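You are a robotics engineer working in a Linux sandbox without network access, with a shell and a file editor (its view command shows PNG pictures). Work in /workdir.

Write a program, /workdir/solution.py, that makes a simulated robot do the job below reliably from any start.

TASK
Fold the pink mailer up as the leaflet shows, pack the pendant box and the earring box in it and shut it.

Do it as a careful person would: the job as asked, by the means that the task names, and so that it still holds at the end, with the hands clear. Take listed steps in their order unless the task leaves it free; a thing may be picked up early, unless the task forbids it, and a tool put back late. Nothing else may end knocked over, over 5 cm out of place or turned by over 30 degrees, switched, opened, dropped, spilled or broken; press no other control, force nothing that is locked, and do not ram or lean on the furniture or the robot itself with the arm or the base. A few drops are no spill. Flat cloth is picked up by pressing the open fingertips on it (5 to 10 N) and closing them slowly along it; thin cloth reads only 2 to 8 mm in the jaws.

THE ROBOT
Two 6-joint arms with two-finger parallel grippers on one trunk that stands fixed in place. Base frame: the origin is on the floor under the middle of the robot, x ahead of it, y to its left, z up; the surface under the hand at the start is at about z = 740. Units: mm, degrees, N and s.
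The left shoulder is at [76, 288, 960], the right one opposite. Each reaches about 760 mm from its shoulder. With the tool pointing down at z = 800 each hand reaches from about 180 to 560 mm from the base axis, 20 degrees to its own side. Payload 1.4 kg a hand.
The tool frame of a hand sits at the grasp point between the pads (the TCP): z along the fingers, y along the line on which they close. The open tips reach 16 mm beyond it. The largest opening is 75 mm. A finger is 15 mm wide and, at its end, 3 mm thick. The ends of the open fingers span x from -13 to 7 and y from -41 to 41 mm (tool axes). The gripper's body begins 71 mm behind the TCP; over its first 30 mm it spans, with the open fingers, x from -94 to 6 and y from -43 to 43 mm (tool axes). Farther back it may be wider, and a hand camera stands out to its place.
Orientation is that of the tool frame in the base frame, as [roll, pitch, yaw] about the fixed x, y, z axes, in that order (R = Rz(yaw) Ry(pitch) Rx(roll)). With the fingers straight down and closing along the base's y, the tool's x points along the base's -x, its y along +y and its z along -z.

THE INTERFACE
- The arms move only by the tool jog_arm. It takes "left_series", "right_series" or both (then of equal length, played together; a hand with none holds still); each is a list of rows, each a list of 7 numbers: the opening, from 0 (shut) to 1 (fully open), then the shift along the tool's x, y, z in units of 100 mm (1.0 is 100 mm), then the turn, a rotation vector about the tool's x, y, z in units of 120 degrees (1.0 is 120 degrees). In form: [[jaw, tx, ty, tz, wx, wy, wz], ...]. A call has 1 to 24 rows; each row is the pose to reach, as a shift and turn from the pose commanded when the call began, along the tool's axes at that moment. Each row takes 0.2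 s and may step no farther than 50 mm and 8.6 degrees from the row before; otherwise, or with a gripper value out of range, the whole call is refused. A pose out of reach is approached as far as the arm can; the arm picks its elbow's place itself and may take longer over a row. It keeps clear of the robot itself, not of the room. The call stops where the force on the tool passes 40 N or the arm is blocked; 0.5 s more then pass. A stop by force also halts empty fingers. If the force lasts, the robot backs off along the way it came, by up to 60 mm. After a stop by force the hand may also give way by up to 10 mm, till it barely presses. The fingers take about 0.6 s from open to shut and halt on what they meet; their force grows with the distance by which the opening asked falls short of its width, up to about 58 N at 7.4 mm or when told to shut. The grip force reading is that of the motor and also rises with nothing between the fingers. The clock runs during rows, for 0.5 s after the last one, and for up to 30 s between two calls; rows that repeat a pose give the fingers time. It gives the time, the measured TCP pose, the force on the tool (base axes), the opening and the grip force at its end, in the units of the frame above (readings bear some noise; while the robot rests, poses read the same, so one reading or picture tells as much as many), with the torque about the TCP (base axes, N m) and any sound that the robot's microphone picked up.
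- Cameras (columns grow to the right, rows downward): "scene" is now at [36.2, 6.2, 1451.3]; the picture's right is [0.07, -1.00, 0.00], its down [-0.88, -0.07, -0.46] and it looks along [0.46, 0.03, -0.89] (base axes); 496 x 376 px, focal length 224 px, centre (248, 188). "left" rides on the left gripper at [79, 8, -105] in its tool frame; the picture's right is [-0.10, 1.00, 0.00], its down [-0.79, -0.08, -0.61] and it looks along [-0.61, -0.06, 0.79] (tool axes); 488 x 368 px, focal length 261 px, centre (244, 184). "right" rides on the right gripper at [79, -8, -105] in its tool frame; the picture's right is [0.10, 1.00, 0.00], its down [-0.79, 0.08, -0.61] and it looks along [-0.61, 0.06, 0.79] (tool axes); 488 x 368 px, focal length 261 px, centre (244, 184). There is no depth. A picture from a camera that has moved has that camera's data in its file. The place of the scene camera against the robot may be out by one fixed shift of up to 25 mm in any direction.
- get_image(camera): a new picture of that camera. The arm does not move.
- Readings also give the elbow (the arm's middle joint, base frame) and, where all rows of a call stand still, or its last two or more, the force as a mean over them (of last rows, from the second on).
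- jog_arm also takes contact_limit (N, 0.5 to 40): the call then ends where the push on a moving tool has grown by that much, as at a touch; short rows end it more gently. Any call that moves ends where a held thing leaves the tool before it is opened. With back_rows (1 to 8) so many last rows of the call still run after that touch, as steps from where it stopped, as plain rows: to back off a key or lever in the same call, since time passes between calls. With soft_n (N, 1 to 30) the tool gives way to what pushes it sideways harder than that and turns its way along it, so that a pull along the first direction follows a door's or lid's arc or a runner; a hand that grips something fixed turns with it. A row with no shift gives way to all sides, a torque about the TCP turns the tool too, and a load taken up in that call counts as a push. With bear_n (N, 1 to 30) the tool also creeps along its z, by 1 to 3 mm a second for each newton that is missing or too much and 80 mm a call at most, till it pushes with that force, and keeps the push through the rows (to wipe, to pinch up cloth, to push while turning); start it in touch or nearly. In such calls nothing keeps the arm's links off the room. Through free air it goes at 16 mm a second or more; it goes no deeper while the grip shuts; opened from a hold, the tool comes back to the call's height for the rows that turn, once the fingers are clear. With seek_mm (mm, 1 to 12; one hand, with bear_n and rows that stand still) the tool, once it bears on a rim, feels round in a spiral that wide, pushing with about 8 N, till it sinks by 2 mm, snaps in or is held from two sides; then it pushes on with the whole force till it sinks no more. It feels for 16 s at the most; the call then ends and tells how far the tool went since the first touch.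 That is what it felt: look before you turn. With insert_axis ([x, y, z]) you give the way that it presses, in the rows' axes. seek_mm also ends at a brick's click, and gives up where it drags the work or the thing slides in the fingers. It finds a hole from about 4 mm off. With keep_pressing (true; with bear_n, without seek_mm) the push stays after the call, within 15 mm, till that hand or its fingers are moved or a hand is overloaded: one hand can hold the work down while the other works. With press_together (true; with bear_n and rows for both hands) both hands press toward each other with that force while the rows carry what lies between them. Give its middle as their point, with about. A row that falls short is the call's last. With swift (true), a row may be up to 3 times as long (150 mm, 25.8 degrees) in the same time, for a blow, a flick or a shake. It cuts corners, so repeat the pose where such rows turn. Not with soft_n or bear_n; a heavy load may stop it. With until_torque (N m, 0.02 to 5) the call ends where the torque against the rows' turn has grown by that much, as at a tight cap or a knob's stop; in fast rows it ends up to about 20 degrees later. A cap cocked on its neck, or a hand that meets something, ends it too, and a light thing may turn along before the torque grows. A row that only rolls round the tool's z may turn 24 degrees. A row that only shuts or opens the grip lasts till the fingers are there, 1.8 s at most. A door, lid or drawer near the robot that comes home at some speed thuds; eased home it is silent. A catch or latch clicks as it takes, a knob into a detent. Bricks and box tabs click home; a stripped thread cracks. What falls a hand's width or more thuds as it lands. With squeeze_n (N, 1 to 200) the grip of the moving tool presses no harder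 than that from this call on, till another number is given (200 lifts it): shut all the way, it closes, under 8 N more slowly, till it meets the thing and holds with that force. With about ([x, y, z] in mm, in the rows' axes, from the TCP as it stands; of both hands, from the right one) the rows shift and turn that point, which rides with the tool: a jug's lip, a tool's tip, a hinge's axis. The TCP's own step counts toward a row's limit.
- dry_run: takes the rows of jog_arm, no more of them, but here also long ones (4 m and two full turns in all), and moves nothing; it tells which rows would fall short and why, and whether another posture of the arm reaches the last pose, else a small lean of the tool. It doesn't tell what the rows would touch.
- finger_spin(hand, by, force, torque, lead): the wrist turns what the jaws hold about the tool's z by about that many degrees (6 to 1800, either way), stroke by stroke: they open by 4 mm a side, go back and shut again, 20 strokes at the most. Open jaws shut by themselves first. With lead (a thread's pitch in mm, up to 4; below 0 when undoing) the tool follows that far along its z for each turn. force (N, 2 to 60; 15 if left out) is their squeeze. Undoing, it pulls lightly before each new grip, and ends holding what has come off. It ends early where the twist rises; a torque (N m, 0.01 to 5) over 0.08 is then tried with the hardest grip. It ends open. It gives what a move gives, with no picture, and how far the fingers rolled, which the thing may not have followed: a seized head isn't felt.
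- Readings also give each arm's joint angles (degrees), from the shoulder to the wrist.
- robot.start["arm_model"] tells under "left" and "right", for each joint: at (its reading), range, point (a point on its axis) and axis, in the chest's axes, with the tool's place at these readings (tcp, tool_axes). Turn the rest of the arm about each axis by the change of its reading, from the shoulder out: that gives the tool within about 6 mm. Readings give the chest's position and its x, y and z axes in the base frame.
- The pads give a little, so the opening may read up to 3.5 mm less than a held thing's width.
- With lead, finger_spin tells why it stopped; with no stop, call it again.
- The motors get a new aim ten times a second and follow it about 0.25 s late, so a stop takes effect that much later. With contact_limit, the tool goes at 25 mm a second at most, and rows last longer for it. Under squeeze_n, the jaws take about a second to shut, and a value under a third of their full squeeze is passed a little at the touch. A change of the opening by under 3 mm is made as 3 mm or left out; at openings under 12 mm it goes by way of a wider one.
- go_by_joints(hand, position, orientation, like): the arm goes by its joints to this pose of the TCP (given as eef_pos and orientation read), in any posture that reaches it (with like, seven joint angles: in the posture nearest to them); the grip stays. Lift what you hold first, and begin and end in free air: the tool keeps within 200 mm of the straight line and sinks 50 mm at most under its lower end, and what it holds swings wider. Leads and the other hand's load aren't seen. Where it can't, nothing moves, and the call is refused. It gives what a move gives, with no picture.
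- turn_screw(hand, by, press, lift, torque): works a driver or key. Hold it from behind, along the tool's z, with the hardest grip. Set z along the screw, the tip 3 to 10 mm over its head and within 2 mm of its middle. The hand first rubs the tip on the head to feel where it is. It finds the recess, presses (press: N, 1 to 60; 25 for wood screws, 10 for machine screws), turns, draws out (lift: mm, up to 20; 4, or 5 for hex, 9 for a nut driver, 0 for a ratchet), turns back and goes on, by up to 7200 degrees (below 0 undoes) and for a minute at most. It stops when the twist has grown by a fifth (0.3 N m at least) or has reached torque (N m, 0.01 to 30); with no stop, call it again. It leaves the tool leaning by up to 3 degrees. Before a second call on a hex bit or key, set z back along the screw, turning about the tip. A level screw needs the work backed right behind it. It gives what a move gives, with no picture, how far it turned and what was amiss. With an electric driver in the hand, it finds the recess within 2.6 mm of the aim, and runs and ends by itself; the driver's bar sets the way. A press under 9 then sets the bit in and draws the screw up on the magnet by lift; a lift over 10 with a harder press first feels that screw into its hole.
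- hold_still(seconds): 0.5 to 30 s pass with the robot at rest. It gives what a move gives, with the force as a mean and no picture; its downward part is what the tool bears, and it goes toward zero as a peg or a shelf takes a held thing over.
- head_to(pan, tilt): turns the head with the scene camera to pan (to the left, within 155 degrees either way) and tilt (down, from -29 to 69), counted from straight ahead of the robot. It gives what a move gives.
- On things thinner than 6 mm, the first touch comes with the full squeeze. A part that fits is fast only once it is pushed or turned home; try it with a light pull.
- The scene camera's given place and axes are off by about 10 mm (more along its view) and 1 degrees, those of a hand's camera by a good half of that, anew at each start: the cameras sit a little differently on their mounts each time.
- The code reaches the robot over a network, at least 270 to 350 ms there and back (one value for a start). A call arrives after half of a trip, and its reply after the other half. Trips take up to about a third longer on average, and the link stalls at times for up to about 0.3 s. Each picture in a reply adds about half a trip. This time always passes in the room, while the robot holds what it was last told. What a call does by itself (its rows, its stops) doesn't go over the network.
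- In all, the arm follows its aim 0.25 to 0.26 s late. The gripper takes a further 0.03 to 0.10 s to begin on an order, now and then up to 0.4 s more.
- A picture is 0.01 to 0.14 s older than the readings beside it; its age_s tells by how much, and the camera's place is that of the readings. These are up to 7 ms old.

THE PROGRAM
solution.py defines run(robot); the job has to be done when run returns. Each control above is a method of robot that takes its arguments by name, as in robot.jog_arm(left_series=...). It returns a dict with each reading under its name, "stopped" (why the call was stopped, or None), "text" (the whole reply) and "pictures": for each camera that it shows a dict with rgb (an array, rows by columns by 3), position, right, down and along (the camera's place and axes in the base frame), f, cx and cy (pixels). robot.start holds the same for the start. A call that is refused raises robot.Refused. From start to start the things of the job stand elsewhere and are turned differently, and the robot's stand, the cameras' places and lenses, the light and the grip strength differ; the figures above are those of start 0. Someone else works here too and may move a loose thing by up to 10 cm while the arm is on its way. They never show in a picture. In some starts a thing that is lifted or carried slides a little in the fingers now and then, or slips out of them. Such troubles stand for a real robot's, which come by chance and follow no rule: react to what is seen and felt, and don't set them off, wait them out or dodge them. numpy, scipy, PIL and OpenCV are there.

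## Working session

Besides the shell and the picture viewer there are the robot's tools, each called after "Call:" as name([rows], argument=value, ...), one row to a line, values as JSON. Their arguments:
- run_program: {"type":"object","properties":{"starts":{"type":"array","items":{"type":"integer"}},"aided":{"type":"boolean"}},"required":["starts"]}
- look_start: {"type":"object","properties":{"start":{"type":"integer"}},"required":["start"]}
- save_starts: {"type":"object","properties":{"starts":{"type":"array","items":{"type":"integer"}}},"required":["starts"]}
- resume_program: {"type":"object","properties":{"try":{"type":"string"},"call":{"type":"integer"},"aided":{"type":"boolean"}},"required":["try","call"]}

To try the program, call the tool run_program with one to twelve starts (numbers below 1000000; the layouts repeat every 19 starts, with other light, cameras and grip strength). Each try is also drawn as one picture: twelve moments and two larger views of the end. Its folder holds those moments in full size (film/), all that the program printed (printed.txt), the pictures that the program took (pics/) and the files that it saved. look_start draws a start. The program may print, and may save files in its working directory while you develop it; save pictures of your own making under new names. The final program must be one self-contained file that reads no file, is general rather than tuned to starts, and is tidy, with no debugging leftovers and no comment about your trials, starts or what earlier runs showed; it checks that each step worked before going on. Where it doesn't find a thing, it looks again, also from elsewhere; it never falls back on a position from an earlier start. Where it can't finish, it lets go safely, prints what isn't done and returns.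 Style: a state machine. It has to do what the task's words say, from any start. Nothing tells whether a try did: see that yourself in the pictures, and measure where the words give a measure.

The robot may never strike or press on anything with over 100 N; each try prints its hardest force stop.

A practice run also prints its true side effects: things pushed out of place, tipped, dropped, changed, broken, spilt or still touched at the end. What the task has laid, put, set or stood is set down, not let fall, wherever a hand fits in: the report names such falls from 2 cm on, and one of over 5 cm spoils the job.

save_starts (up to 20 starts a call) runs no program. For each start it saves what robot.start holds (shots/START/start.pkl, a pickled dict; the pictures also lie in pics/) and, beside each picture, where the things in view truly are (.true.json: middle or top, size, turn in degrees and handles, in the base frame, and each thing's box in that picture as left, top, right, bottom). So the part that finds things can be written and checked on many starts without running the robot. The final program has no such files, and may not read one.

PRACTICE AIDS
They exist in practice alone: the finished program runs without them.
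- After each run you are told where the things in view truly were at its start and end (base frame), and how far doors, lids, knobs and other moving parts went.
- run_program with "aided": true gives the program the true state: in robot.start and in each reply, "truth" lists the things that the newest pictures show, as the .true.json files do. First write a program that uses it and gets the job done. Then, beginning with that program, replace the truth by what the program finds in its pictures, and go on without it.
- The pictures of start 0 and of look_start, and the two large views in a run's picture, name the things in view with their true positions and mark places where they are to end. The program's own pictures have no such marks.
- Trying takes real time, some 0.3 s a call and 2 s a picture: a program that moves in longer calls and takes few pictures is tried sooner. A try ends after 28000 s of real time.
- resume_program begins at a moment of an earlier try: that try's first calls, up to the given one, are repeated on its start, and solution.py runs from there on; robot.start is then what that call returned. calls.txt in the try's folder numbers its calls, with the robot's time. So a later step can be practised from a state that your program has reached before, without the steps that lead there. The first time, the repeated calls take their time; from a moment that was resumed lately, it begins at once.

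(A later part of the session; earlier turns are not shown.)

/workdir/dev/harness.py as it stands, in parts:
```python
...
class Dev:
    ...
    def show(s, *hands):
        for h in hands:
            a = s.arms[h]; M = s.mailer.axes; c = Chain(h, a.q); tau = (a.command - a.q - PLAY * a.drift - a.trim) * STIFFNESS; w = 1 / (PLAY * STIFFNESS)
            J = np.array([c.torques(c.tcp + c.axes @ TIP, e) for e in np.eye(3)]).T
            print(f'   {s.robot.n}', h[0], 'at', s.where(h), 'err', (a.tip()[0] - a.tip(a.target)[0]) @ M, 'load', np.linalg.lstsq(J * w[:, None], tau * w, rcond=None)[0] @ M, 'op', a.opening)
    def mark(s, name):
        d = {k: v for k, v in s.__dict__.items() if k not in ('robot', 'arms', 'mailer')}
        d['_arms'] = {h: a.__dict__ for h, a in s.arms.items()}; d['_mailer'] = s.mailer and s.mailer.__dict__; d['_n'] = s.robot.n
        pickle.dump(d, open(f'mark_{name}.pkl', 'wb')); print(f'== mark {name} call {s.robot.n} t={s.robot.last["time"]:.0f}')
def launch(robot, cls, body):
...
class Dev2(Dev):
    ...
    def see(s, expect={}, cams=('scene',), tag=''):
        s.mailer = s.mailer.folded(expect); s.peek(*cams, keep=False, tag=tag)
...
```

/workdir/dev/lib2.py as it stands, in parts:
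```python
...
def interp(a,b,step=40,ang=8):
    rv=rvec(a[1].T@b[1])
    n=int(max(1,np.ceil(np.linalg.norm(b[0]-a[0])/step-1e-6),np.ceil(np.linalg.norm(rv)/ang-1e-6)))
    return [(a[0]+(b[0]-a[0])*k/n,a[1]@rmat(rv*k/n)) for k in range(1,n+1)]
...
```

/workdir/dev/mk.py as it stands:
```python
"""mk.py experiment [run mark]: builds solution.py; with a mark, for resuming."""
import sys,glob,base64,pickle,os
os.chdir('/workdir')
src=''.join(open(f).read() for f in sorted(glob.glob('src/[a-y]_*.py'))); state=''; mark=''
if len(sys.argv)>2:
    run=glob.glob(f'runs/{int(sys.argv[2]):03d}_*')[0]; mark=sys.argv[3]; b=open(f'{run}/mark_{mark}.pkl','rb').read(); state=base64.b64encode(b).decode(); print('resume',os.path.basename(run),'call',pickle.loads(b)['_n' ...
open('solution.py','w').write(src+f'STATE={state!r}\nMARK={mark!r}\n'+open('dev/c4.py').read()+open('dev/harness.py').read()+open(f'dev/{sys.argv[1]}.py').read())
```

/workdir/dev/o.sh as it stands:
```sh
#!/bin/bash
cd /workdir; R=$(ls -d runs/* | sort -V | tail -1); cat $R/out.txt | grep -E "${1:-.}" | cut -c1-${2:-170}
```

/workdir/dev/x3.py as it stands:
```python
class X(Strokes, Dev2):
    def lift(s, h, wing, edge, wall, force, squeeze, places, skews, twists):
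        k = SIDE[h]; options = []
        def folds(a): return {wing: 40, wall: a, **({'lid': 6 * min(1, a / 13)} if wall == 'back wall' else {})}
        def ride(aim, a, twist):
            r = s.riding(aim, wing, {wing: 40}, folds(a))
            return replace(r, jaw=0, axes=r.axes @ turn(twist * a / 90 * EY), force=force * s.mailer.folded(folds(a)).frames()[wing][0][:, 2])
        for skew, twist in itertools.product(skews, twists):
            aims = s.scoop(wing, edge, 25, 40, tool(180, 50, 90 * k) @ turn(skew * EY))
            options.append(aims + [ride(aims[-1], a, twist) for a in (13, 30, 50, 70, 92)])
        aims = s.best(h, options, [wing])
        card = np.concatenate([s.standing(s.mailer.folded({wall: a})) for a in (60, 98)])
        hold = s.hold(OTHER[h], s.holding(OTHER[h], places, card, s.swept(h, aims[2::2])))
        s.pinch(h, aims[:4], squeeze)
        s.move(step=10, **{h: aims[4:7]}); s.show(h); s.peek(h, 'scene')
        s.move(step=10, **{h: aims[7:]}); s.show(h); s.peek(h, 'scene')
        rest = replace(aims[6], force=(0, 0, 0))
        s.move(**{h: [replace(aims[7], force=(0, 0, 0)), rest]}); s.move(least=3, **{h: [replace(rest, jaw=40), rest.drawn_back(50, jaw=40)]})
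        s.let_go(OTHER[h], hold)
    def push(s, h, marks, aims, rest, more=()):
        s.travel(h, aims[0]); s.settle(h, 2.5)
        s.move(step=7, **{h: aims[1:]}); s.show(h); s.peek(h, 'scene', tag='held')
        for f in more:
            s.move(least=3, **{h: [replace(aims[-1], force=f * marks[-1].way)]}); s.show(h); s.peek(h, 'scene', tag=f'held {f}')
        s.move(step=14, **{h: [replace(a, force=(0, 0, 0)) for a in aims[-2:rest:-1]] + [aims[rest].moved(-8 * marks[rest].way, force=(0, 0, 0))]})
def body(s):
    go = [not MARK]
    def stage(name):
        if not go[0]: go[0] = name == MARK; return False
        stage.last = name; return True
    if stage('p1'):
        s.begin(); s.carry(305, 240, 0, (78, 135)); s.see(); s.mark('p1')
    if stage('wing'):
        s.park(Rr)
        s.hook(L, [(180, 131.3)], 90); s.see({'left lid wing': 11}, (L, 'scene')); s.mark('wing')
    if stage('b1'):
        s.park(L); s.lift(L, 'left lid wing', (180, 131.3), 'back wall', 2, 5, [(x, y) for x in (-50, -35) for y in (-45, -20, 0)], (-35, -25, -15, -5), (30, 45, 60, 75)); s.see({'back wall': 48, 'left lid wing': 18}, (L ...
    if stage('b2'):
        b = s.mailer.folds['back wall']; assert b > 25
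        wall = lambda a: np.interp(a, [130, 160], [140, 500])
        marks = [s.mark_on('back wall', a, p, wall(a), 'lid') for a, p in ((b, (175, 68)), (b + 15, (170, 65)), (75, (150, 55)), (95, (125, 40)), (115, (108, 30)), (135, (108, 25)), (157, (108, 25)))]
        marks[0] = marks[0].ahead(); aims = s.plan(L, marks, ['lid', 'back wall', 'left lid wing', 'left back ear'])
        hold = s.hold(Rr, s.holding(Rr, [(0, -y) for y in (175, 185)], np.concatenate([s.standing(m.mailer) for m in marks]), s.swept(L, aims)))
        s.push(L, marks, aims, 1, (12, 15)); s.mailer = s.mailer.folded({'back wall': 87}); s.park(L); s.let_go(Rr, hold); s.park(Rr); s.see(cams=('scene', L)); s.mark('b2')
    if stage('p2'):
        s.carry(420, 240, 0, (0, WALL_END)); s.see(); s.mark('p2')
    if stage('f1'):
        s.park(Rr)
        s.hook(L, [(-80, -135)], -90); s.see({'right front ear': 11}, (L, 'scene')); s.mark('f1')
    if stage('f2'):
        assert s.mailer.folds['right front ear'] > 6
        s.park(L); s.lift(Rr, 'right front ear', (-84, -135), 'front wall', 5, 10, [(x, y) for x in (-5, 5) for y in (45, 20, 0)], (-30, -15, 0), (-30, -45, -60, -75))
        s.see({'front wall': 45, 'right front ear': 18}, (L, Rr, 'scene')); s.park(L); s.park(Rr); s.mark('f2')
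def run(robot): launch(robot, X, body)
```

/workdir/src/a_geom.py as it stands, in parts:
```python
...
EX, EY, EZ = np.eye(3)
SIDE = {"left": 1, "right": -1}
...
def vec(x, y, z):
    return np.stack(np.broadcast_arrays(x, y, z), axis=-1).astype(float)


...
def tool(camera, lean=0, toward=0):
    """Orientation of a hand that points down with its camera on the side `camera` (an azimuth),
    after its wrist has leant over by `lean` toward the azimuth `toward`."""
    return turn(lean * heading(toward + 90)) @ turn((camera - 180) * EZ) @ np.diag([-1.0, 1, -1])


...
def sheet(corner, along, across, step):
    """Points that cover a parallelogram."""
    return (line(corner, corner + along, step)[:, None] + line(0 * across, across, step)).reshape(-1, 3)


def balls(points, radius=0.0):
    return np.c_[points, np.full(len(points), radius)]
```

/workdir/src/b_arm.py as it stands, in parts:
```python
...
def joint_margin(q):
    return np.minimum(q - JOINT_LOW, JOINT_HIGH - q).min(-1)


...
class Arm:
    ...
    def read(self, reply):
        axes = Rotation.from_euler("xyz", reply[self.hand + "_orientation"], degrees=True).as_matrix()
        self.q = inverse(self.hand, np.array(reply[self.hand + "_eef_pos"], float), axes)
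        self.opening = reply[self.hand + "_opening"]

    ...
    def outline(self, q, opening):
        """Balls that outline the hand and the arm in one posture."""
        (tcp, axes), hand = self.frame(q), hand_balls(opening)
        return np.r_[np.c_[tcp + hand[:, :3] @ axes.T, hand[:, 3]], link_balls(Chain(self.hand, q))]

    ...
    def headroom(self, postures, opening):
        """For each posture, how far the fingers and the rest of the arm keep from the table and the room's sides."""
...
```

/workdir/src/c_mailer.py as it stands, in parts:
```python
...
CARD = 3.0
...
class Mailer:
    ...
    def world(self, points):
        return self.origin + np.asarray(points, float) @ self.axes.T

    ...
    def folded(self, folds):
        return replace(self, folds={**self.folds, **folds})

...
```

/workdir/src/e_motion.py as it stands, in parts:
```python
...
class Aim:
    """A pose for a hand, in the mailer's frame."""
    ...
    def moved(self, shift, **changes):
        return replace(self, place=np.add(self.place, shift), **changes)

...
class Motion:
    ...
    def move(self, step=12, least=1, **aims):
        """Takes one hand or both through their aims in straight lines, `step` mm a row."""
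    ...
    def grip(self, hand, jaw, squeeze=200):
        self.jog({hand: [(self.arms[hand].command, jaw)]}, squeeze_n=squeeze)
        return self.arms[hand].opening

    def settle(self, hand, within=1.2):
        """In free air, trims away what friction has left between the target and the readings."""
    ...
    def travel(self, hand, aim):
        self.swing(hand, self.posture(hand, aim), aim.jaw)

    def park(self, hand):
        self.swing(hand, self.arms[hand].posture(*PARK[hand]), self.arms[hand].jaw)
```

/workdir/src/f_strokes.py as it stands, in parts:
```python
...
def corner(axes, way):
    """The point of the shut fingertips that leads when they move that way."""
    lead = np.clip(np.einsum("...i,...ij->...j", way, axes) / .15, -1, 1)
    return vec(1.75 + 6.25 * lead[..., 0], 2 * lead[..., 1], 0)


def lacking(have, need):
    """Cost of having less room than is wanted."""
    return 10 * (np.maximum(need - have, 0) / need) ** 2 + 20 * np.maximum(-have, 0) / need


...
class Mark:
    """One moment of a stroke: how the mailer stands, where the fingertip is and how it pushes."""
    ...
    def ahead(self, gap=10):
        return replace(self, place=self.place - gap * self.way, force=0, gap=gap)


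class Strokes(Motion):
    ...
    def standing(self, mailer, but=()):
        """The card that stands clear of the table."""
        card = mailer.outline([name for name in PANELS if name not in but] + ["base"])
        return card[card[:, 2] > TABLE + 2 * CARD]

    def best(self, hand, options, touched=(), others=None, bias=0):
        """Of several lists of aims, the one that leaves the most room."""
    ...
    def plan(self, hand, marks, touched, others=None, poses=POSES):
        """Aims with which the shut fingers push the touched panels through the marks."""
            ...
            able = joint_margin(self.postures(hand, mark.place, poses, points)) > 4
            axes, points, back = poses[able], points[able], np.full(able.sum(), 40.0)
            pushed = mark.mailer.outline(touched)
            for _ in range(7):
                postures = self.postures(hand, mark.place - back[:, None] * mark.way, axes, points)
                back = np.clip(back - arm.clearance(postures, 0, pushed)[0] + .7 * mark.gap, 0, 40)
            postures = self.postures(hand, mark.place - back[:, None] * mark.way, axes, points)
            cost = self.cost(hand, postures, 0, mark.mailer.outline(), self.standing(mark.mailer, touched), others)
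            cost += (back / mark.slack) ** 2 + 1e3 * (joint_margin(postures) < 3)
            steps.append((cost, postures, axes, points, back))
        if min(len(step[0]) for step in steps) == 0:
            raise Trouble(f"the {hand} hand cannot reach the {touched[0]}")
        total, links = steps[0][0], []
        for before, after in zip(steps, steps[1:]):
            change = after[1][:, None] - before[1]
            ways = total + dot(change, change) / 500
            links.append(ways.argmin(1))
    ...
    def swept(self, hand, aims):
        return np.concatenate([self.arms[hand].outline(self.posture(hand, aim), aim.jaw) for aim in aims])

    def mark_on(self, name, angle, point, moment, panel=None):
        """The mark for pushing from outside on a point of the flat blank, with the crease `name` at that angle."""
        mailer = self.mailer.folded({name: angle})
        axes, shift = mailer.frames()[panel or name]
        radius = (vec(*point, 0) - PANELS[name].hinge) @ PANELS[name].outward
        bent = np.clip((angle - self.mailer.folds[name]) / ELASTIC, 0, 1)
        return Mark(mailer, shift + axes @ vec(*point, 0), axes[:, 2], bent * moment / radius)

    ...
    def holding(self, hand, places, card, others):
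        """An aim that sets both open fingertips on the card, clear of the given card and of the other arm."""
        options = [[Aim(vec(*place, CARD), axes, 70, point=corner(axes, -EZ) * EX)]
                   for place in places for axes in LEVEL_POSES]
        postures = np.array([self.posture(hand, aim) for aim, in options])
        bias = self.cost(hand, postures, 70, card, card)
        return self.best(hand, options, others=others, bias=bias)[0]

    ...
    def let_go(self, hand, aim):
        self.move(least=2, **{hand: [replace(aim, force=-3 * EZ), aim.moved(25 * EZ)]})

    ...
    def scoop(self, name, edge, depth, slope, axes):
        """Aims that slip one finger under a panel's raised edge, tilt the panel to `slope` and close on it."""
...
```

View /workdir/start0/pics/000_scene.png

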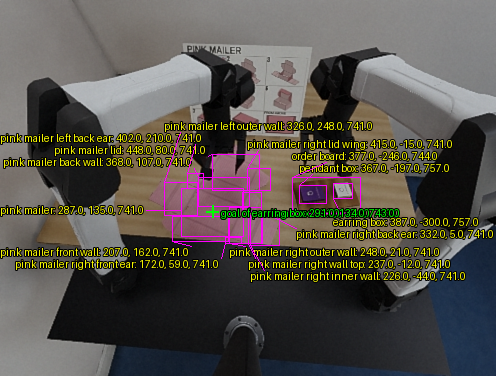

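```bash
cd /workdir; ls runs/030_start4 runs/030_start4/film runs/030_start4/pics | head -60; cat runs/030_start4/out.txt | cut -c1-200; cat dev/mont.py dev/last.sh
```

```text
runs/030_start4:
calls.txt
film
film.png
log.pkl
mark_f1.pkl
mark_f2.pkl
out.txt
pics
printed.txt
solution.py

runs/030_start4/film:
00_98s.png
01_122s.png
02_131s.png
03_146s.png
04_166s.png
05_176s.png
06_187s.png
07_202s.png
08_220s.png
09_240s.png
10_244s.png
11_264s.png

runs/030_start4/pics:
100_scene.json
100_scene.png
113_left.json
113_left.png
116_left.json
116_left.png
117_scene.json
117_scene.png
130_right.json
130_right.png
132_right.json
132_right.png
133_scene.json
133_scene.png
135_right.json
135_right.png
136_scene.json
136_scene.png
140_left.json
140_left.png
141_right.json
141_right.png
142_scene.json
142_scene.png
plan l cost 0.0 ['c180 l2 t270', 'c180 l28 t90'] jm [57 49] [-80. -61. 3.]
81 l at [-79.3 -90.4 3.5] err [-1. 4.5 0.7] load [-0.2 2.5 -2.6] op 74.1
83 l at [-78.2 -92.7 -0.2] err [1.3 -2.3 -1.6] load [ 0.1 -1.8 -19.2] op 70.7
84 l at [-77.9 -85. 15.6] err [1.5 -0.2 -3.8] load [ 0.3 0.6 -14.2] op 60.9
#85 held true 412.6 243.8 -2.3 bw=81 lbe=-18 lw=20 rfe=15 rbe=-18
#89 true 413.0 245.7 -2.7 bw=80 lbe=-18 lw=20 rfe=15 rbe=-18
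== mark f1 call 89 t=208
plan r cost 0.0 ['c173 l52 t251', 'c173 l52 t251', 'c173 l52 t251', 'c173 l52 t251', 'c163 l48 t250', 'c152 l42 t250', 'c141 l32 t253', 'c134 l21 t268', 'c130 l15 t316'] jm [46 48 47 47 39 29 21 16 16
plan l cost 9.3 ['c180 l30 t180'] jm [39] [5. 20. 3.]
99 r at [-75.2 -105.5 20.6] err [1.1 0.3 1.6] load [-0. 1.4 1. ] op 2.7
#100 held true 413.0 245.5 -2.6 bw=80 lbe=-18 lw=20 rfe=40 rbe=-18
101 r at [-56.2 -104.3 33.8] err [-1.6 4.4 0.5] load [3.5 2.3 3.3] op 9.2
#103 true 413.0 245.5 -2.7 fw=24 bw=80 lbe=-18 lw=20 rfe=52 rbe=-18
104 r at [-30.1 -97.8 35.8] err [1.7 12.3 6.9] load [4.4 2.1 -0.5] op 13.6
#106 true 413.2 245.6 -2.7 fw=54 bw=80 lbe=-18 lw=20 rfe=69 rbe=-18
#112 true 413.1 245.6 -2.6 fw=26 bw=80 lbe=-18 lw=20 rfe=35 rbe=-18
== mark f2 call 114 t=263
import sys
from PIL import Image, ImageDraw
def mont(files,out,cols=3,scale=1.0):
    ims=[Image.open(f).convert('RGB') for f in files]
    w=int(max(i.width for i in ims)*scale);h=int(max(i.height for i in ims)*scale)
    W=Image.new('RGB',(w*min(cols,len(ims)),h*((len(ims)+cols-1)//cols)))
    for i,(m,f) in enumerate(zip(ims,files)):
        m=m.resize((int(m.width*scale),int(m.height*scale)),Image.LANCZOS)
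        ImageDraw.Draw(m).text((3,3),f.split('/')[-1],fill=(255,255,0))
        W.paste(m,((i%cols)*w,(i//cols)*h))
    W.save(out)
if __name__=='__main__':
    mont(sys.argv[4:],sys.argv[1],int(sys.argv[2]),float(sys.argv[3]))
#!/bin/bash
# usage: last.sh [sed range of pics] [cols] [scale]
cd /workdir; R=$(ls -d runs/* | sort -V | tail -1); echo $R
python3 dev/mont.py v/a.png ${2:-4} ${3:-1} $(ls $R/pics/*.png | sort -V | sed -n "${1:-4,15p}")
```

```bash
cd /workdir; python3 dev/mont.py v/a.png 3 1 runs/030_start4/pics/130_right.png runs/030_start4/pics/135_right.png runs/030_start4/pics/136_scene.png runs/030_start4/pics/141_right.png runs/030_start4/pics/142_scene.png runs/030_start4/film/09_240s.png; cat dev/design.py | head -60
```

```text
import sys,pickle,os
SRC=lambda *f:''.join(open(f'/workdir/src/{k}.py').read() for k in f)
exec(SRC('a_geom','b_arm','c_mailer','e_motion'))
np.set_printoptions(precision=1,suppress=True,linewidth=200)
class R0: start=pickle.load(open('/workdir/shots/4/start.pkl','rb'))
B=Motion(R0); L,Rr='left','right'
def put(h,aim):
    a=B.arms[h]; a.q=a.target=B.posture(h,aim) if aim else a.posture(*PARK[h]); a.jaw=aim.jaw if aim else 0
def rate(h,stroke,touch=()):
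    """stroke: [(Aim,folds)]; returns joint margin, table(rest), fingers vs touched, fingers vs others, rest vs mailer, other arm, plate"""
    a=B.arms[h]; o=B.arms[OTHER[h]]; Q=np.array([B.posture(h,s[0]) for s in stroke]); J=np.array([s[0].jaw for s in stroke]); out=[]
    oo=o.outline(o.q,o.jaw)
    for q,(aim,f) in zip(Q,stroke):
        m=B.mailer.folded(f); t=a.clearance(q[None],aim.jaw,m.outline(touch)) if touch else [[99],[99]]; u=a.clearance(q[None],aim.jaw,m.outline([n for n in PANELS if n not in touch and (aim.place[2]>8 or m.outline([n])[:,2].max()>746)] or ['base']))
        out.append([joint_margin(q),a.headroom(q[None],aim.jaw)[1][0],t[0][0],u[0][0],min(t[1][0],u[1][0]),min(a.clearance(q[None],aim.jaw,oo))[0],min(a.clearance(q[None],aim.jaw,ROBOT_PLATE))[0]])
    return np.array(out)
def search(h,make,grid,touch=(),top=8,need=(12,15,-2,5,12,45,20)):
    res=[]
    for g in itertools.product(*grid):
        st=make(*g)
        if joint_margin(np.array([B.posture(h,s[0]) for s in st])).min()<2: continue
        r=rate(h,st,touch).min(0); res.append((np.minimum(r-need,0).sum()+.02*np.minimum(r-need,15).sum(),g,r))
    res.sort(key=lambda x:-x[0]); print(len(res),'feasible: joint table touch fing rest other plate')
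    for s,g,r in res[:top]: print('  ',g,np.round(r).astype(int))
def draw(views,size=420):
    """views: list of (mailer, {hand:(q,jaw)})"""
    cols=[]
    for m,arms in views:
        polys=[]; F=m.frames()
        for n,p in PANELS.items():
            for tri in [p.outline]: polys.append((m.world(F[n][1]+vec(*tri.T,1.5)@F[n][0].T),(200,160,240)))
        for h,(q,j) in arms.items():
            t,T=B.arms[h].frame(q); col=(90,160,90) if h==L else (170,110,60)
            for s in (1,-1):
                V=np.array([[x,s*(j/2+k*(1.5+.29*d)),16-d] for d in (0,87) for x in (6,-6.5-d) for k in (0,1)]); polys.append((t+V@T.T,col))
            w=max(45,j/2+27); polys.append((t+np.array(list(itertools.product((6,-94),(-w,w),(-71,-101))))@T.T,col))
            polys.append((t+np.array(list(itertools.product((66,96),(-15,15),(-93,-123))))@T.T,col))
            polys.append((t+np.array(list(itertools.product((-74,-14),(-28,28),(-101,-190))))@T.T,col))
        ims=[]
        for e1,e2 in (((0,-1,0),(-1,0,0)),((0,-1,0),(0,0,-1)),((1,0,0),(0,0,-1))):
            e1,e2=np.array(e1,float),np.array(e2,float); im=np.full((size if e2[0] else size*5//8,size,3),255,'u1'); c=m.origin+(0 if e2[0] else 50*EZ)
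            for P,col in sorted(polys,key=lambda p:-(p[0]@np.cross(e1,e2)).mean()):
                u=np.round(np.c_[(P-c)@e1,(P-c)@e2]*size/560+size/2).astype('i4')
                if col[2]!=240: u=cv2.convexHull(u)
                ov=im.copy(); cv2.fillPoly(ov,[u],col); im=cv2.addWeighted(ov,.5,im,.5,0); cv2.polylines(im,[u],True,tuple(v//2 for v in col))
            ims.append(im)
        cols.append(np.vstack(ims))
    cv2.imwrite('/workdir/v/a.png',np.hstack(cols))
def now(): return {h:(a.q,a.jaw) for h,a in B.arms.items()}
def show(h,stroke): draw([(B.mailer.folded(f),{**now(),h:(B.posture(h,a),a.jaw)}) for a,f in stroke])
```

View /workdir/v/a.png

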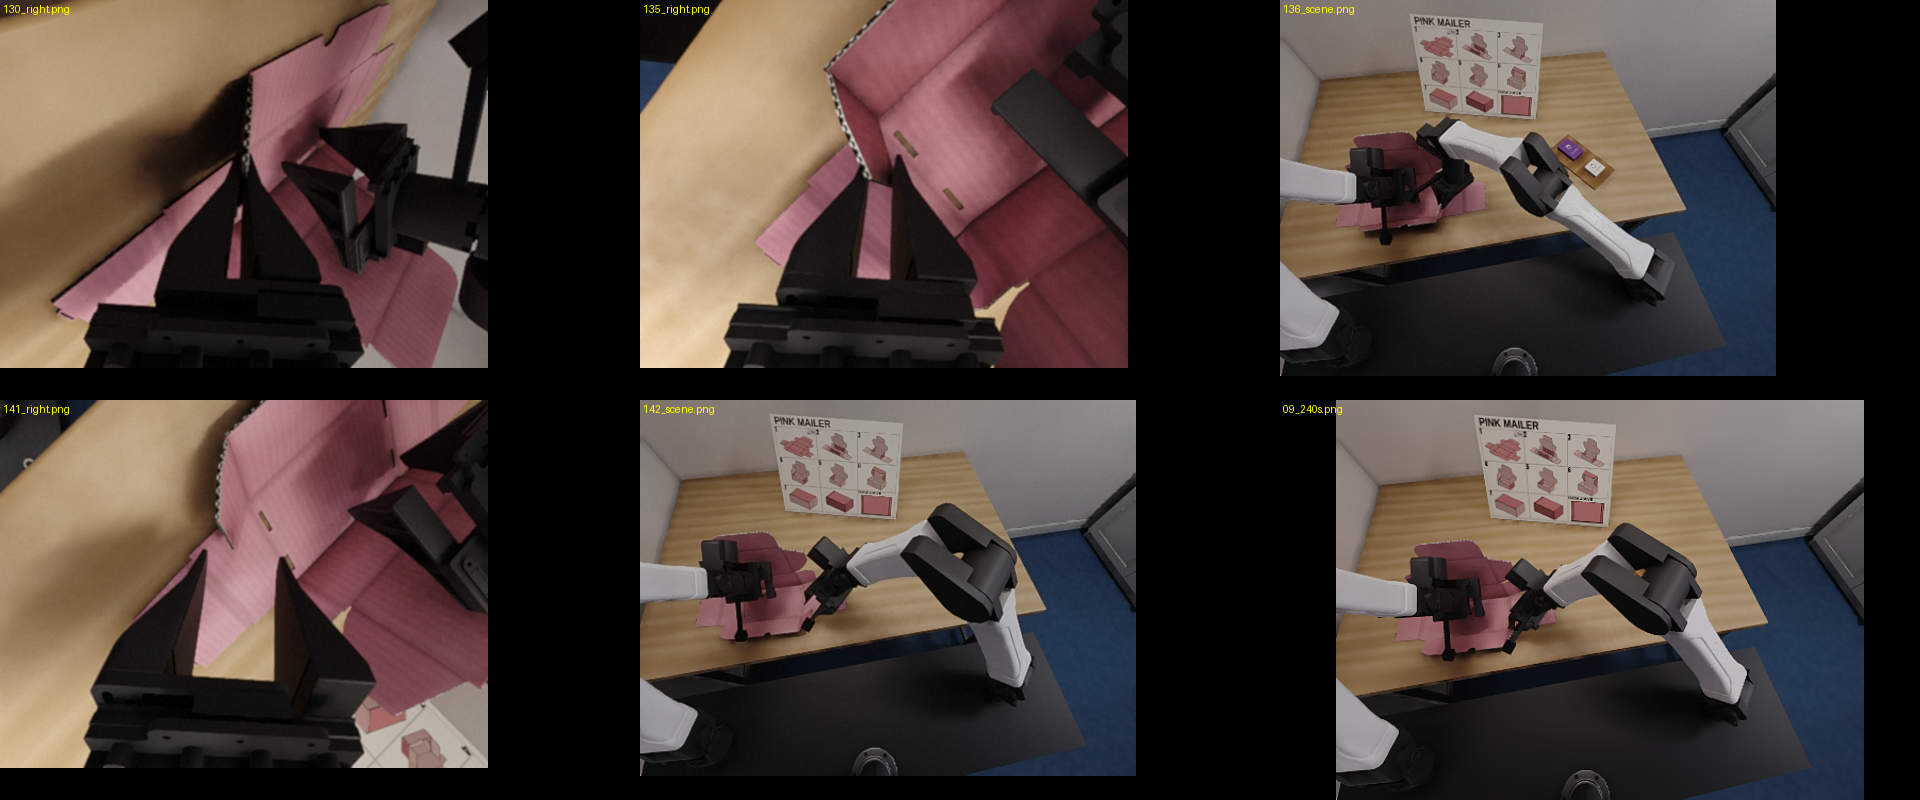

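```bash
cd /workdir; python3 - <<'E'
s=open('dev/x3.py').read()
s=s.replace("def run(robot)","""    if stage('f3'):
        b = s.mailer.folds['front wall']
        wall = lambda a: np.interp(a, [130, 160], [140, 500])
        marks = [s.mark_on('front wall', a, p, wall(a)) for a, p in ((b, (-108, -30)), (b + 15, (-108, -30)), (55, (-106, -30)), (75, (-104, -30)), (95, (-104, -30)), (115, (-104, -25)), (135, (-104, -25)), (157, (-104, -25)))]
        marks[0] = marks[0].ahead(); aims = s.plan(L, marks, ['front wall'])
        hold = s.hold(Rr, s.holding(Rr, [(0, -y) for y in (160, 175, 185)], np.concatenate([s.standing(m.mailer) for m in marks]), s.swept(L, aims)))
        s.push(L, marks, aims, 2, (12,)); s.mailer = s.mailer.folded({'front wall': 80}); s.park(L); s.let_go(Rr, hold); s.park(Rr); s.see(cams=('scene', L)); s.mark('f3')
def run(robot)""")
open('dev/x3.py','w').write(s)
E
python3 dev/mk.py x3 30 f2 && time python3 dev/fake.py && cat /tmp/out.txt | cut -c1-250
```

```text
resume 030_start4 call 114
fake end 12 calls 39 s
plan l cost [25.1 2.8 1. 0.2 0. 0. 0. 0. ] ['c75 l12 t60', 'c75 l12 t150', 'c75 l12 t150', 'c75 l12 t150', 'c75 l12 t150', 'c75 l12 t150', 'c75 l12 t150', 'c75 l12 t150'] jm [32 26 29 34 36 34 33 32] back [40 11 8 3 0 0 0 0]
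plan r cost 6.5 ['c135 l30 t315'] jm [31] [ 0. -185. 3.]
120 l at [-12.7 -32.2 22.4] err [-0. 0. -0.] load [4. -0.4 -9.8] op 0.0
123 l at [-12.7 -32.2 22.4] err [0. -0. -0.] load [ 5.2 -0.5 -12.7] op 0.0
== mark f3 call 132 t=39
real	0m5.307s
user	0m4.101s
sys	0m1.232s
```

```bash
cd /workdir; python3 - <<'E'
s=open('src/f_strokes.py').read()
s=s.replace("cost += (back / mark.slack) ** 2 + 1e3 * (joint_margin(postures) < 3)","cost += (back / mark.slack) ** 2 + lacking(arm.headroom(postures, 0)[0], 4) + 1e3 * (joint_margin(postures) < 3)")
open('src/f_strokes.py','w').write(s)
s=open('dev/x3.py').read()
s=s.replace("marks[0] = marks[0].ahead(); aims = s.plan(L, marks, ['front wall'])","marks[0:1] = [Mark(s.mailer, vec(-125, -30, 6), EX, gap=8), Mark(s.mailer, vec(-95, -30, 6), EX, slack=5)]; aims = s.plan(L, marks, ['front wall'])")
s=s.replace("s.push(L, marks, aims, 2, (12,))","s.push(L, marks, aims, 3, (12,))")
open('dev/x3.py','w').write(s)
E
python3 dev/mk.py x3 30 f2 && time python3 dev/fake.py && cat /tmp/out.txt | cut -c1-350
```

```text
resume 030_start4 call 114
fake end 12 calls 39 s
plan l cost [0. 18.2 2.8 1. 0.2 0. 0. 0. 0. ] ['c90 l12 t90', 'c75 l12 t120', 'c75 l12 t150', 'c75 l12 t150', 'c75 l12 t150', 'c75 l12 t150', 'c75 l12 t150', 'c75 l12 t150', 'c75 l12 t150'] jm [30 24 26 29 34 36 34 33 32] back [0 19 11 8 3 0 0 0 0]
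plan r cost 6.5 ['c135 l30 t315'] jm [31] [ 0. -185. 3.]
120 l at [-12.7 -32.2 22.4] err [-0. 0. -0.] load [4. -0.4 -9.8] op 0.0
123 l at [-12.7 -32.2 22.4] err [0. -0. -0.] load [ 5.2 -0.5 -12.7] op 0.0
== mark f3 call 132 t=39
real	0m4.536s
user	0m3.708s
sys	0m1.027s
```

```bash
cd /workdir; python3 - <<'E'
s=open('dev/x3.py').read()
s=s.replace("'front wall', 5, 10, [(x, y) for x in (-5, 5)","'front wall', 6, 30, [(x, y) for x in (-5, 5)")
s=s.replace("vec(-95, -30, 6), EX, slack=5)]","vec(-95, -30, 14), EX)]").replace("vec(-125, -30, 6)","vec(-125, -30, 14)")
s=s.replace("(b + 15, (-108, -30)), (55, (-106, -30)), (75,","(b + 15, (-108, -30)), (75,")
s=s.replace("b = s.mailer.folds['front wall']\n","b = s.mailer.folds['front wall']; assert b > 33\n")
open('dev/x3.py','w').write(s)
E
python3 dev/mk.py x3 30 f1 && time python3 dev/fake.py && cat /tmp/out.txt | cut -c1-350 | grep -E "plan|Error|Trouble"
```

```text
resume 030_start4 call 89
fake end 29 calls 87 s
plan r cost 0.0 ['c173 l52 t251', 'c173 l52 t251', 'c173 l52 t251', 'c173 l52 t251', 'c163 l48 t250', 'c152 l42 t250', 'c141 l32 t253', 'c134 l21 t268', 'c130 l15 t316'] jm [46 48 47 47 39 29 21 16 16] [-84. -143. 5.]
plan l cost 9.3 ['c180 l30 t180'] jm [39] [5. 20. 3.]
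plan l cost [0. 1.8 0.4 0.2 0. 0. 0. 0. ] ['c90 l12 t90', 'c90 l12 t120', 'c75 l12 t150', 'c75 l12 t150', 'c75 l12 t150', 'c75 l12 t150', 'c75 l12 t150', 'c75 l12 t150'] jm [31 29 30 34 36 34 33 32] back [0 11 5 3 0 0 0 0]
plan r cost 6.5 ['c135 l30 t315'] jm [31] [ 0. -185. 3.]
real	0m5.913s
user	0m4.841s
sys	0m1.270s
```

Call:
resume_program(try="030_start4", call=89, aided=true)

```text
start 4: the program ran to its end; ended at 263 s after 25 calls; force stops 0; side effects: none; picture: runs/031_start4/film.png
truly, at the start (base frame, mm): pink mailer middle [424.0, -25.0, 741.0], turned -105.0 degrees; pendant box middle [517.0, -282.0, 757.0], turned -56.0 degrees; pink mailer inside top [428.0, -26.0, 743.0], turned -105.0 degrees; earring box middle [430.0, -341.0, 757.0], turned -56.0 degrees; pink mailer left inner wall middle [472.0, 158.0, 741.0], turned to 0.0 degrees (shut 90.0, open 0.0); pink mailer left front ear middle [370.0, 101.0, 741.0], turned to -0.0 degrees (shut 90.0, open 0.0); pink mailer left wall top middle [463.0, 125.0, 741.0], turned to 0.0 degrees (shut 90.0, open 0.0); pink mailer left outer wall middle [454.0, 91.0, 741.0], turned to -0.0 degrees (shut 90.0, open 0.0); order board middle [476.0, -310.0, 744.0], turned -56.0 degrees; pink mailer right inner wall middle [376.0, -208.0, 741.0], turned to 0.0 degrees (shut 90.0, open 0.0); pink mailer right wall top middle [384.0, -175.0, 741.0], turned to 0.0 degrees (shut 90.0, open 0.0); pink mailer front wall middle [341.0, -3.0, 741.0], turned to 0.0 degrees (shut 90.0, open 0.0)
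truly, at the end (base frame, mm): pink mailer middle [412.0, 246.0, 741.0], turned -94.0 degrees; pendant box middle [517.0, -282.0, 757.0], turned -56.0 degrees; pink mailer inside top [416.0, 246.0, 743.0], turned -94.0 degrees; earring box middle [430.0, -341.0, 757.0], turned -56.0 degrees; pink mailer left front ear middle [339.0, 360.0, 757.0], turned to 0.1 degrees (shut 90.0, open 0.0); pink mailer left lid wing middle [483.0, 341.0, 857.0], turned to 20.3 degrees (shut 90.0, open 0.0); pink mailer tuck flap middle [497.0, 241.0, 935.0], turned to 0.3 degrees (shut 90.0, open 0.0); pink mailer front wall middle [332.0, 252.0, 758.0], turned to 31.1 degrees (shut 90.0, open 0.0); pink mailer left wall top middle [422.0, 401.0, 742.0], turned to 0.1 degrees (shut 90.0, open 0.0); pink mailer left outer wall middle [420.0, 366.0, 742.0], turned to 0.0 degrees (shut 90.0, open 0.0); pink mailer left inner wall middle [424.0, 435.0, 742.0], turned to -0.0 degrees (shut 90.0, open 0.0); pink mailer lid middle [485.0, 242.0, 855.0], turned to 0.4 degrees (shut 90.0, open 0.0); pink mailer left back ear middle [485.0, 349.0, 770.0], turned to -18.5 degrees (shut 90.0, open 0.0); order board middle [476.0, -310.0, 744.0], turned -56.0 degrees; pink mailer back wall middle [471.0, 243.0, 773.0], turned to 80.5 degrees (shut 90.0, open 0.0); pink mailer right front ear middle [332.0, 146.0, 768.0], turned to 31.9 degrees (shut 90.0, open 0.0)
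truly, parts that move: pink mailer left inner wall turns from 90 (shut) to 0 (open) degrees: 0 at the start, 0 to 0 on the way, -0 at the end; pink mailer left front ear turns from 90 (shut) to 0 (open) degrees: -0 at the start, -0 to 0.1 on the way, 0.1 at the end; pink mailer left wall top turns from 90 (shut) to 0 (open) degrees: 0 at the start, 0 to 0.1 on the way, 0.1 at the end; pink mailer left outer wall turns from 90 (shut) to 0 (open) degrees: -0 at the start, -0 to 0.2 on the way, 0 at the end; pink mailer right inner wall turns from 90 (shut) to 0 (open) degrees: 0 at the start, 0 to 0.1 on the way, 0.1 at the end; pink mailer right wall top turns from 90 (shut) to 0 (open) degrees: 0 at the start, -0.1 to 0 on the way, -0.1 at the end; pink mailer front wall turns from 90 (shut) to 0 (open) degrees: 0 at the start, 0 to 61.6 on the way, 31.1 at the end; pink mailer right outer wall turns from 90 (shut) to 0 (open) degrees: 0 at the start, 0 to 0.1 on the way, 0 at the end
FAILED Traceback (most recent call last):
  File "solution.py", line 875, in launch
    try: body(job)
         ~~~~^^^^^
  File "solution.py", line 948, in body
    b = s.mailer.folds['front wall']; assert b > 33
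                                             ^^^^^^
AssertionError
```

```bash
cd /workdir; dev/o.sh "^[^p]" 200
```

```text
99 r at [-75.4 -105.6 20.5] err [0.9 0.1 1.5] load [-0.3 1. 0.6] op 2.4
#100 held true 413.0 245.6 -2.7 bw=80 lbe=-18 lw=20 rfe=40 rbe=-18
101 r at [-51.4 -106.6 34. ] err [3.1 2.1 0.8] load [3.8 4.4 2.6] op 3.7
#103 true 412.3 246.2 -3.5 fw=36 bw=80 lbe=-18 lw=20 rfe=45 rbe=-18
104 r at [-29.7 -99.9 32.5] err [2.1 10.2 3.7] load [4.8 2.5 -1.2] op 9.5
#106 true 412.1 246.4 -3.7 fw=62 bw=80 lbe=-18 lw=20 rfe=64 rbe=-18
#112 true 412.0 246.5 -3.7 fw=31 bw=80 lbe=-18 lw=20 rfe=32 rbe=-18
== mark f2 call 114 t=263
Traceback (most recent call last): File "solution.py", line 875, in launch try: body(job) ~~~~^^^^^ File "solution.py", line 948, in body b = s.mailer.folds['front wall']; assert b > 33 ^^^^^^ Asserti
```

```bash
cd /workdir; python3 - <<'E'
s=open('dev/x3.py').read()
s=s.replace("(-84, -135), 'front wall', 6, 30,","(-104, -130), 'front wall', 4, 20,")
s=s.replace("places, skews, twists):","places, skews, twists, depth=25):").replace("s.scoop(wing, edge, 25, 40,","s.scoop(wing, edge, depth, 40,")
s=s.replace("(-30, -15, 0), (-30, -45, -60, -75))","(-30, -15, 0), (-30, -45, -60, -75), 35)")
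s=s.replace("for a in (13, 30, 50, 70, 92)]","for a in (13, 30, 50, 70, 96)]")
open('dev/x3.py','w').write(s)
E
python3 dev/mk.py x3 30 f1 && time python3 dev/fake.py && cat /tmp/out.txt | cut -c1-350 | grep -E "plan|Error|Trouble"
```

```text
resume 030_start4 call 89
fake end 28 calls 85 s
plan r cost 1.8 ['c180 l50 t270', 'c180 l50 t270', 'c180 l50 t270', 'c180 l50 t270', 'c171 l50 t273', 'c160 l48 t277', 'c148 l46 t284', 'c138 l44 t295', 'c128 l46 t315'] jm [53 51 50 50 42 33 24 20 21] [-104. -138. 5.]
plan l cost 5.6 ['c180 l30 t180'] jm [39] [5. 45. 3.]
plan l cost [0. 1.8 0.4 0.2 0. 0. 0. 0. ] ['c90 l12 t90', 'c90 l12 t120', 'c75 l12 t150', 'c75 l12 t150', 'c75 l12 t150', 'c75 l12 t150', 'c75 l12 t150', 'c75 l12 t150'] jm [31 29 30 34 36 34 33 32] back [0 11 5 3 0 0 0 0]
plan r cost 6.5 ['c135 l30 t315'] jm [31] [ 0. -185. 3.]
real	0m6.165s
user	0m5.104s
sys	0m1.195s
```

Call:
resume_program(try="030_start4", call=89, aided=true)

```text
start 4: the program ran to its end; ended at 309 s after 44 calls; force stops 0; side effects: none; picture: runs/032_start4/film.png
truly, at the start (base frame, mm): pink mailer middle [424.0, -25.0, 741.0], turned -105.0 degrees; pendant box middle [517.0, -282.0, 757.0], turned -56.0 degrees; pink mailer inside top [428.0, -26.0, 743.0], turned -105.0 degrees; earring box middle [430.0, -341.0, 757.0], turned -56.0 degrees; pink mailer left inner wall middle [472.0, 158.0, 741.0], turned to 0.0 degrees (shut 90.0, open 0.0); pink mailer left front ear middle [370.0, 101.0, 741.0], turned to -0.0 degrees (shut 90.0, open 0.0); pink mailer left wall top middle [463.0, 125.0, 741.0], turned to 0.0 degrees (shut 90.0, open 0.0); pink mailer left outer wall middle [454.0, 91.0, 741.0], turned to -0.0 degrees (shut 90.0, open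 0.0); order board middle [476.0, -310.0, 744.0], turned -56.0 degrees; pink mailer right inner wall middle [376.0, -208.0, 741.0], turned to 0.0 degrees (shut 90.0, open 0.0); pink mailer right wall top middle [384.0, -175.0, 741.0], turned to 0.0 degrees (shut 90.0, open 0.0); pink mailer front wall middle [341.0, -3.0, 741.0], turned to 0.0 degrees (shut 90.0, open 0.0)
truly, at the end (base frame, mm): pink mailer middle [417.0, 246.0, 742.0], turned -94.0 degrees; pendant box middle [517.0, -282.0, 757.0], turned -56.0 degrees; pink mailer inside top [421.0, 245.0, 743.0], turned -94.0 degrees; earring box middle [430.0, -341.0, 757.0], turned -56.0 degrees; pink mailer left front ear middle [354.0, 359.0, 767.0], turned to 0.1 degrees (shut 90.0, open 0.0); pink mailer left lid wing middle [488.0, 340.0, 857.0], turned to 20.2 degrees (shut 90.0, open 0.0); pink mailer front wall middle [347.0, 250.0, 768.0], turned to 58.5 degrees (shut 90.0, open 0.0); pink mailer tuck flap middle [502.0, 240.0, 935.0], turned to 0.3 degrees (shut 90.0, open 0.0); pink mailer left wall top middle [427.0, 400.0, 742.0], turned to 0.2 degrees (shut 90.0, open 0.0); pink mailer left outer wall middle [425.0, 365.0, 742.0], turned to 0.2 degrees (shut 90.0, open 0.0); pink mailer left inner wall middle [429.0, 434.0, 742.0], turned to 0.1 degrees (shut 90.0, open 0.0); pink mailer lid middle [490.0, 241.0, 855.0], turned to 0.4 degrees (shut 90.0, open 0.0); pink mailer left back ear middle [490.0, 349.0, 770.0], turned to -18.5 degrees (shut 90.0, open 0.0); order board middle [476.0, -310.0, 744.0], turned -56.0 degrees; pink mailer back wall middle [476.0, 242.0, 773.0], turned to 80.4 degrees (shut 90.0, open 0.0); pink mailer right front ear middle [347.0, 142.0, 771.0], turned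 to 18.9 degrees (shut 90.0, open 0.0)
truly, parts that move: pink mailer left inner wall turns from 90 (shut) to 0 (open) degrees: 0 at the start, 0 to 0.1 on the way, 0.1 at the end; pink mailer left front ear turns from 90 (shut) to 0 (open) degrees: -0 at the start, -0 to 0.1 on the way, 0.1 at the end; pink mailer left wall top turns from 90 (shut) to 0 (open) degrees: 0 at the start, 0 to 0.2 on the way, 0.2 at the end; pink mailer left outer wall turns from 90 (shut) to 0 (open) degrees: -0 at the start, -0 to 0.8 on the way, 0.2 at the end; pink mailer right inner wall turns from 90 (shut) to 0 (open) degrees: 0 at the start, 0 to 1 on the way, 0.8 at the end; pink mailer right wall top turns from 90 (shut) to 0 (open) degrees: 0 at the start, -0.5 to 1.4 on the way, -0.5 at the end; pink mailer front wall turns from 90 (shut) to 0 (open) degrees: 0 at the start, 0 to 104.3 on the way, 58.5 at the end; pink mailer right front ear turns from 90 (shut) to 0 (open) degrees: 15.4 at the start, 15.4 to 41.5 on the way, 18.9 at the end
```

```bash
cd /workdir; dev/o.sh "^[^p]" 200
```

```text
98 r at [-100.5 -91.4 10.1] err [1.8 1.2 2.1] load [-0.2 1.1 0.9] op 2.4
#99 held true 413.2 245.5 -2.5 fw=2 bw=80 lbe=-18 lw=20 rfe=40 rbe=-18
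100 r at [-75.8 -92.6 40.1] err [4. 0.7 -2.9] load [1.9 2. 2.5] op 2.7
#102 true 413.0 245.6 -2.7 fw=45 bw=80 lbe=-18 lw=20 rfe=40 rbe=-18
103 r at [-37.8 -93.6 44. ] err [3.7 0.1 -5.3] load [2.7 2.5 0.1] op 2.7
#105 true 413.0 245.7 -2.7 fw=91 bw=80 lbe=-18 lw=20 rfe=41 rbe=-18
#111 true 413.1 245.6 -2.7 fw=48 bw=80 lbe=-18 lw=20 rfe=21 rbe=-18
== mark f2 call 113 t=262
121 l at [-51.2 -26.9 7.9] err [-38.6 5.3 -14.5] load [6.1 -0. -6.9] op 0.0
#123 held true 416.5 245.7 -3.5 fw=104 bw=80 lbe=-18 lw=20 rfe=20 rbe=-18 row=-3 tilt 1 z 743.0
124 l at [-50.6 -27.1 7.1] err [-37.9 5.1 -15.3] load [6.8 -0.1 -9.2] op 0.0
#126 held 12 true 416.8 245.6 -3.6 fw=104 bw=80 lbe=-18 lw=20 rfe=19 rbe=-18 row=-3 tilt 1 z 743.0
#133 true 416.9 245.6 -3.7 fw=58 bw=80 lbe=-18 lw=20 rfe=19 rbe=-18
== mark f3 call 133 t=308
```

```bash
cd /workdir; python3 - <<'E'
s=open('dev/x3.py').read()
s=s[:s.index("    if stage('f3')")]+"""    if stage('clasp'):
        s.clasp(L); s.see({'front wall': 90}, (L, 'scene')); s.mark('clasp')
    if stage('ears'):
        for n, x in (('right front ear', -88), ('right back ear', 88)):
            b = s.mailer.folds[n]
            marks = [s.mark_on(n, a, (x, -122), 60) for a in (b, b + 15, *np.arange(b + 40, 145, 28), 162)]
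            marks[0] = marks[0].ahead(); aims = s.plan(Rr, marks, [n], s.arms[L].outline(s.arms[L].q, 0))
            s.push(Rr, marks, aims, -4); s.see({n: 85}, (Rr, 'scene'))
        s.park(Rr); s.mark('ears')
def run(robot): launch(robot, X, body)
"""
s=s.replace("    def push(s,","""    def clasp(s, h):
        k = SIDE[h]; options = []; up = s.mailer.folded({'front wall': 90})
        for y, lean, cam in itertools.product((25, 35, 45), (0, 10, 20, 30, 40), (90, -90)):
            axes = tool(cam, lean, 90 * k); way = np.sign(axes[0, 1]); tip = corner(axes, -EZ) * EX
            options.append([Aim(vec(x, k * y, CARD), axes, jaw, point=tip + way * jaw / 2 * EY) for x, jaw in ((-48, 66), (-51, 3))])
        others = balls(s.mailer.world(sheet(vec(-100, 0, 60), 200 * EX, 200 * EZ, 20)), -10)
        wide, shut = s.best(h, options, ['front wall'], others)
        s.travel(h, wide.moved(70 * EZ)); s.move(**{h: [wide.moved(5 * EZ)]}); s.settle(h, 2)
        s.move(least=3, **{h: [replace(wide, force=-4 * EZ)]}); s.show(h)
        s.move(step=2.5, **{h: [replace(shut, force=-4 * EZ)]}); s.grip(h, 0, 40); s.show(h)
        s.move(least=3, **{h: [replace(shut, jaw=0, force=-16 * EZ)]}); s.show(h)
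    def push(s,""")
open('dev/x3.py','w').write(s)
E
python3 dev/mk.py x3 32 f2 && time python3 dev/fake.py && cat /tmp/out.txt | cut -c1-350 | grep -E "plan|Error|Trouble"
```

```text
resume 032_start4 call 113
fake end 16 calls 53 s
plan l cost 34.3 ['c90 l40 t90', 'c90 l40 t90'] jm [7 9] [-48. 45. 3.]
plan r cost [0. 0. 0. 0. 0. 0.1 1.7] ['c270 l46 t270', 'c270 l46 t270', 'c270 l46 t270', 'c270 l46 t270', 'c270 l46 t270', 'c270 l46 t270', 'c285 l46 t270'] jm [61 60 60 61 61 61 63] back [0 1 0 0 0 2 7]
plan r cost [0.3 0.1 0. 0.2 0. 0.5 0.1 1. ] ['c180 l55 t270', 'c180 l55 t270', 'c180 l55 t270', 'c180 l46 t240', 'c180 l46 t210', 'c180 l46 t210', 'c195 l46 t210', 'c195 l55 t210'] jm [38 45 45 65 65 64 55 59] back [4 3 0 0 1 0 0 0]
real	0m2.351s
user	0m2.170s
sys	0m0.298s
```

Call:
resume_program(try="032_start4", call=113, aided=true)

```text
start 4: the program ran to its end; ended at 323 s after 26 calls; force stops 0; side effects: mailer is still touched; mailer front is still touched; picture: runs/033_start4/film.png
truly, at the start (base frame, mm): pink mailer middle [424.0, -25.0, 741.0], turned -105.0 degrees; pendant box middle [517.0, -282.0, 757.0], turned -56.0 degrees; pink mailer inside top [428.0, -26.0, 743.0], turned -105.0 degrees; earring box middle [430.0, -341.0, 757.0], turned -56.0 degrees; pink mailer left inner wall middle [472.0, 158.0, 741.0], turned to 0.0 degrees (shut 90.0, open 0.0); pink mailer left front ear middle [370.0, 101.0, 741.0], turned to -0.0 degrees (shut 90.0, open 0.0); pink mailer left wall top middle [463.0, 125.0, 741.0], turned to 0.0 degrees (shut 90.0, open 0.0); pink mailer left outer wall middle [454.0, 91.0, 741.0], turned to -0.0 degrees (shut 90.0, open 0.0); order board middle [476.0, -310.0, 744.0],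 turned -56.0 degrees; pink mailer right inner wall middle [376.0, -208.0, 741.0], turned to 0.0 degrees (shut 90.0, open 0.0); pink mailer right wall top middle [384.0, -175.0, 741.0], turned to 0.0 degrees (shut 90.0, open 0.0); pink mailer front wall middle [341.0, -3.0, 741.0], turned to 0.0 degrees (shut 90.0, open 0.0)
truly, at the end (base frame, mm): pink mailer middle [410.0, 250.0, 741.0], turned -89.0 degrees; pendant box middle [517.0, -282.0, 757.0], turned -56.0 degrees; pink mailer inside top [414.0, 250.0, 743.0], turned -89.0 degrees; earring box middle [430.0, -341.0, 757.0], turned -56.0 degrees; pink mailer front wall middle [357.0, 248.0, 773.0], turned to 92.5 degrees (shut 90.0, open 0.0); pink mailer left front ear middle [355.0, 357.0, 772.0], turned to 0.1 degrees (shut 90.0, open 0.0); pink mailer left outer wall middle [407.0, 370.0, 742.0], turned to 0.1 degrees (shut 90.0, open 0.0); pink mailer back wall middle [474.0, 251.0, 772.0], turned to 72.2 degrees (shut 90.0, open 0.0); pink mailer left back ear middle [478.0, 359.0, 768.0], turned to -17.9 degrees (shut 90.0, open 0.0); pink mailer right front ear middle [383.0, 162.0, 771.0], turned to 85.4 degrees (shut 90.0, open 0.0); pink mailer left inner wall middle [406.0, 439.0, 742.0], turned to -0.0 degrees (shut 90.0, open 0.0); pink mailer right back ear middle [453.0, 160.0, 777.0], turned to 75.0 degrees (shut 90.0, open 0.0); pink mailer left lid wing middle [491.0, 351.0, 853.0], turned to 14.9 degrees (shut 90.0, open 0.0); pink mailer lid middle [499.0, 252.0, 852.0], turned to 0.2 degrees (shut 90.0, open 0.0); pink mailer right outer wall middle [413.0, 130.0, 742.0], turned to 0.0 degrees (shut 90.0, open 0.0); pink mailer right wall top middle [414.0, 95.0, 742.0], turned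 to -0.1 degrees (shut 90.0, open 0.0)
truly, parts that move: pink mailer left inner wall turns from 90 (shut) to 0 (open) degrees: 0 at the start, 0 to 0 on the way, -0 at the end; pink mailer left front ear turns from 90 (shut) to 0 (open) degrees: -0 at the start, -0 to 0.1 on the way, 0.1 at the end; pink mailer left wall top turns from 90 (shut) to 0 (open) degrees: 0 at the start, 0 to 0.1 on the way, 0 at the end; pink mailer left outer wall turns from 90 (shut) to 0 (open) degrees: -0 at the start, -0 to 0.1 on the way, 0.1 at the end; pink mailer right inner wall turns from 90 (shut) to 0 (open) degrees: 0 at the start, 0 to 0.1 on the way, 0.1 at the end; pink mailer right wall top turns from 90 (shut) to 0 (open) degrees: 0 at the start, -0.1 to 0 on the way, -0.1 at the end; pink mailer front wall turns from 90 (shut) to 0 (open) degrees: 0 at the start, 0 to 92.5 on the way, 92.5 at the end; pink mailer right front ear turns from 90 (shut) to 0 (open) degrees: 15.4 at the start, 15.4 to 167.7 on the way, 85.4 at the end
```

```bash
cd /workdir; dev/o.sh "^[^p]" 200
```

```text
116 l at [-83.5 39.2 8.2] err [-2.5 0.4 0.1] load [-0.4 0.1 -3.2] op 65.6
118 l at [-59.7 39.6 8.3] err [-7.2 0.7 0.1] load [0.9 -0.8 -5.4] op 2.4
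119 l at [-60.1 41.5 6.2] err [-7.5 2.6 -1.9] load [ 0.5 -1.1 -17.9] op 2.4
#121 true 405.5 246.9 -1.3 fw=92 bw=80 lbe=-18 lw=20 rfe=21 rbe=-18
== mark clasp call 121 t=278
124 r at [-33.9 -49.8 32.9] err [-5.3 5.3 1.1] load [-0.7 0.3 -0.5] op 0.0
#126 held true 405.6 246.8 -1.3 fw=92 bw=80 lbe=-18 lw=20 rfe=168 rbe=-18
#129 true 405.5 246.8 -1.3 fw=92 bw=80 lbe=-18 lw=20 rfe=92 rbe=-18
133 r at [53.7 -57.3 36.8] err [9.4 -8.3 3. ] load [0.6 1.5 -0.7] op 0.0
#135 held true 410.9 250.4 2.3 fw=92 bw=71 lbe=-18 lw=20 rfe=92 rbe=140 rw=50
#138 true 410.2 249.8 1.5 fw=92 bw=72 lbe=-18 lw=20 rfe=85 rbe=75 rw=50
== mark ears call 139 t=323
```

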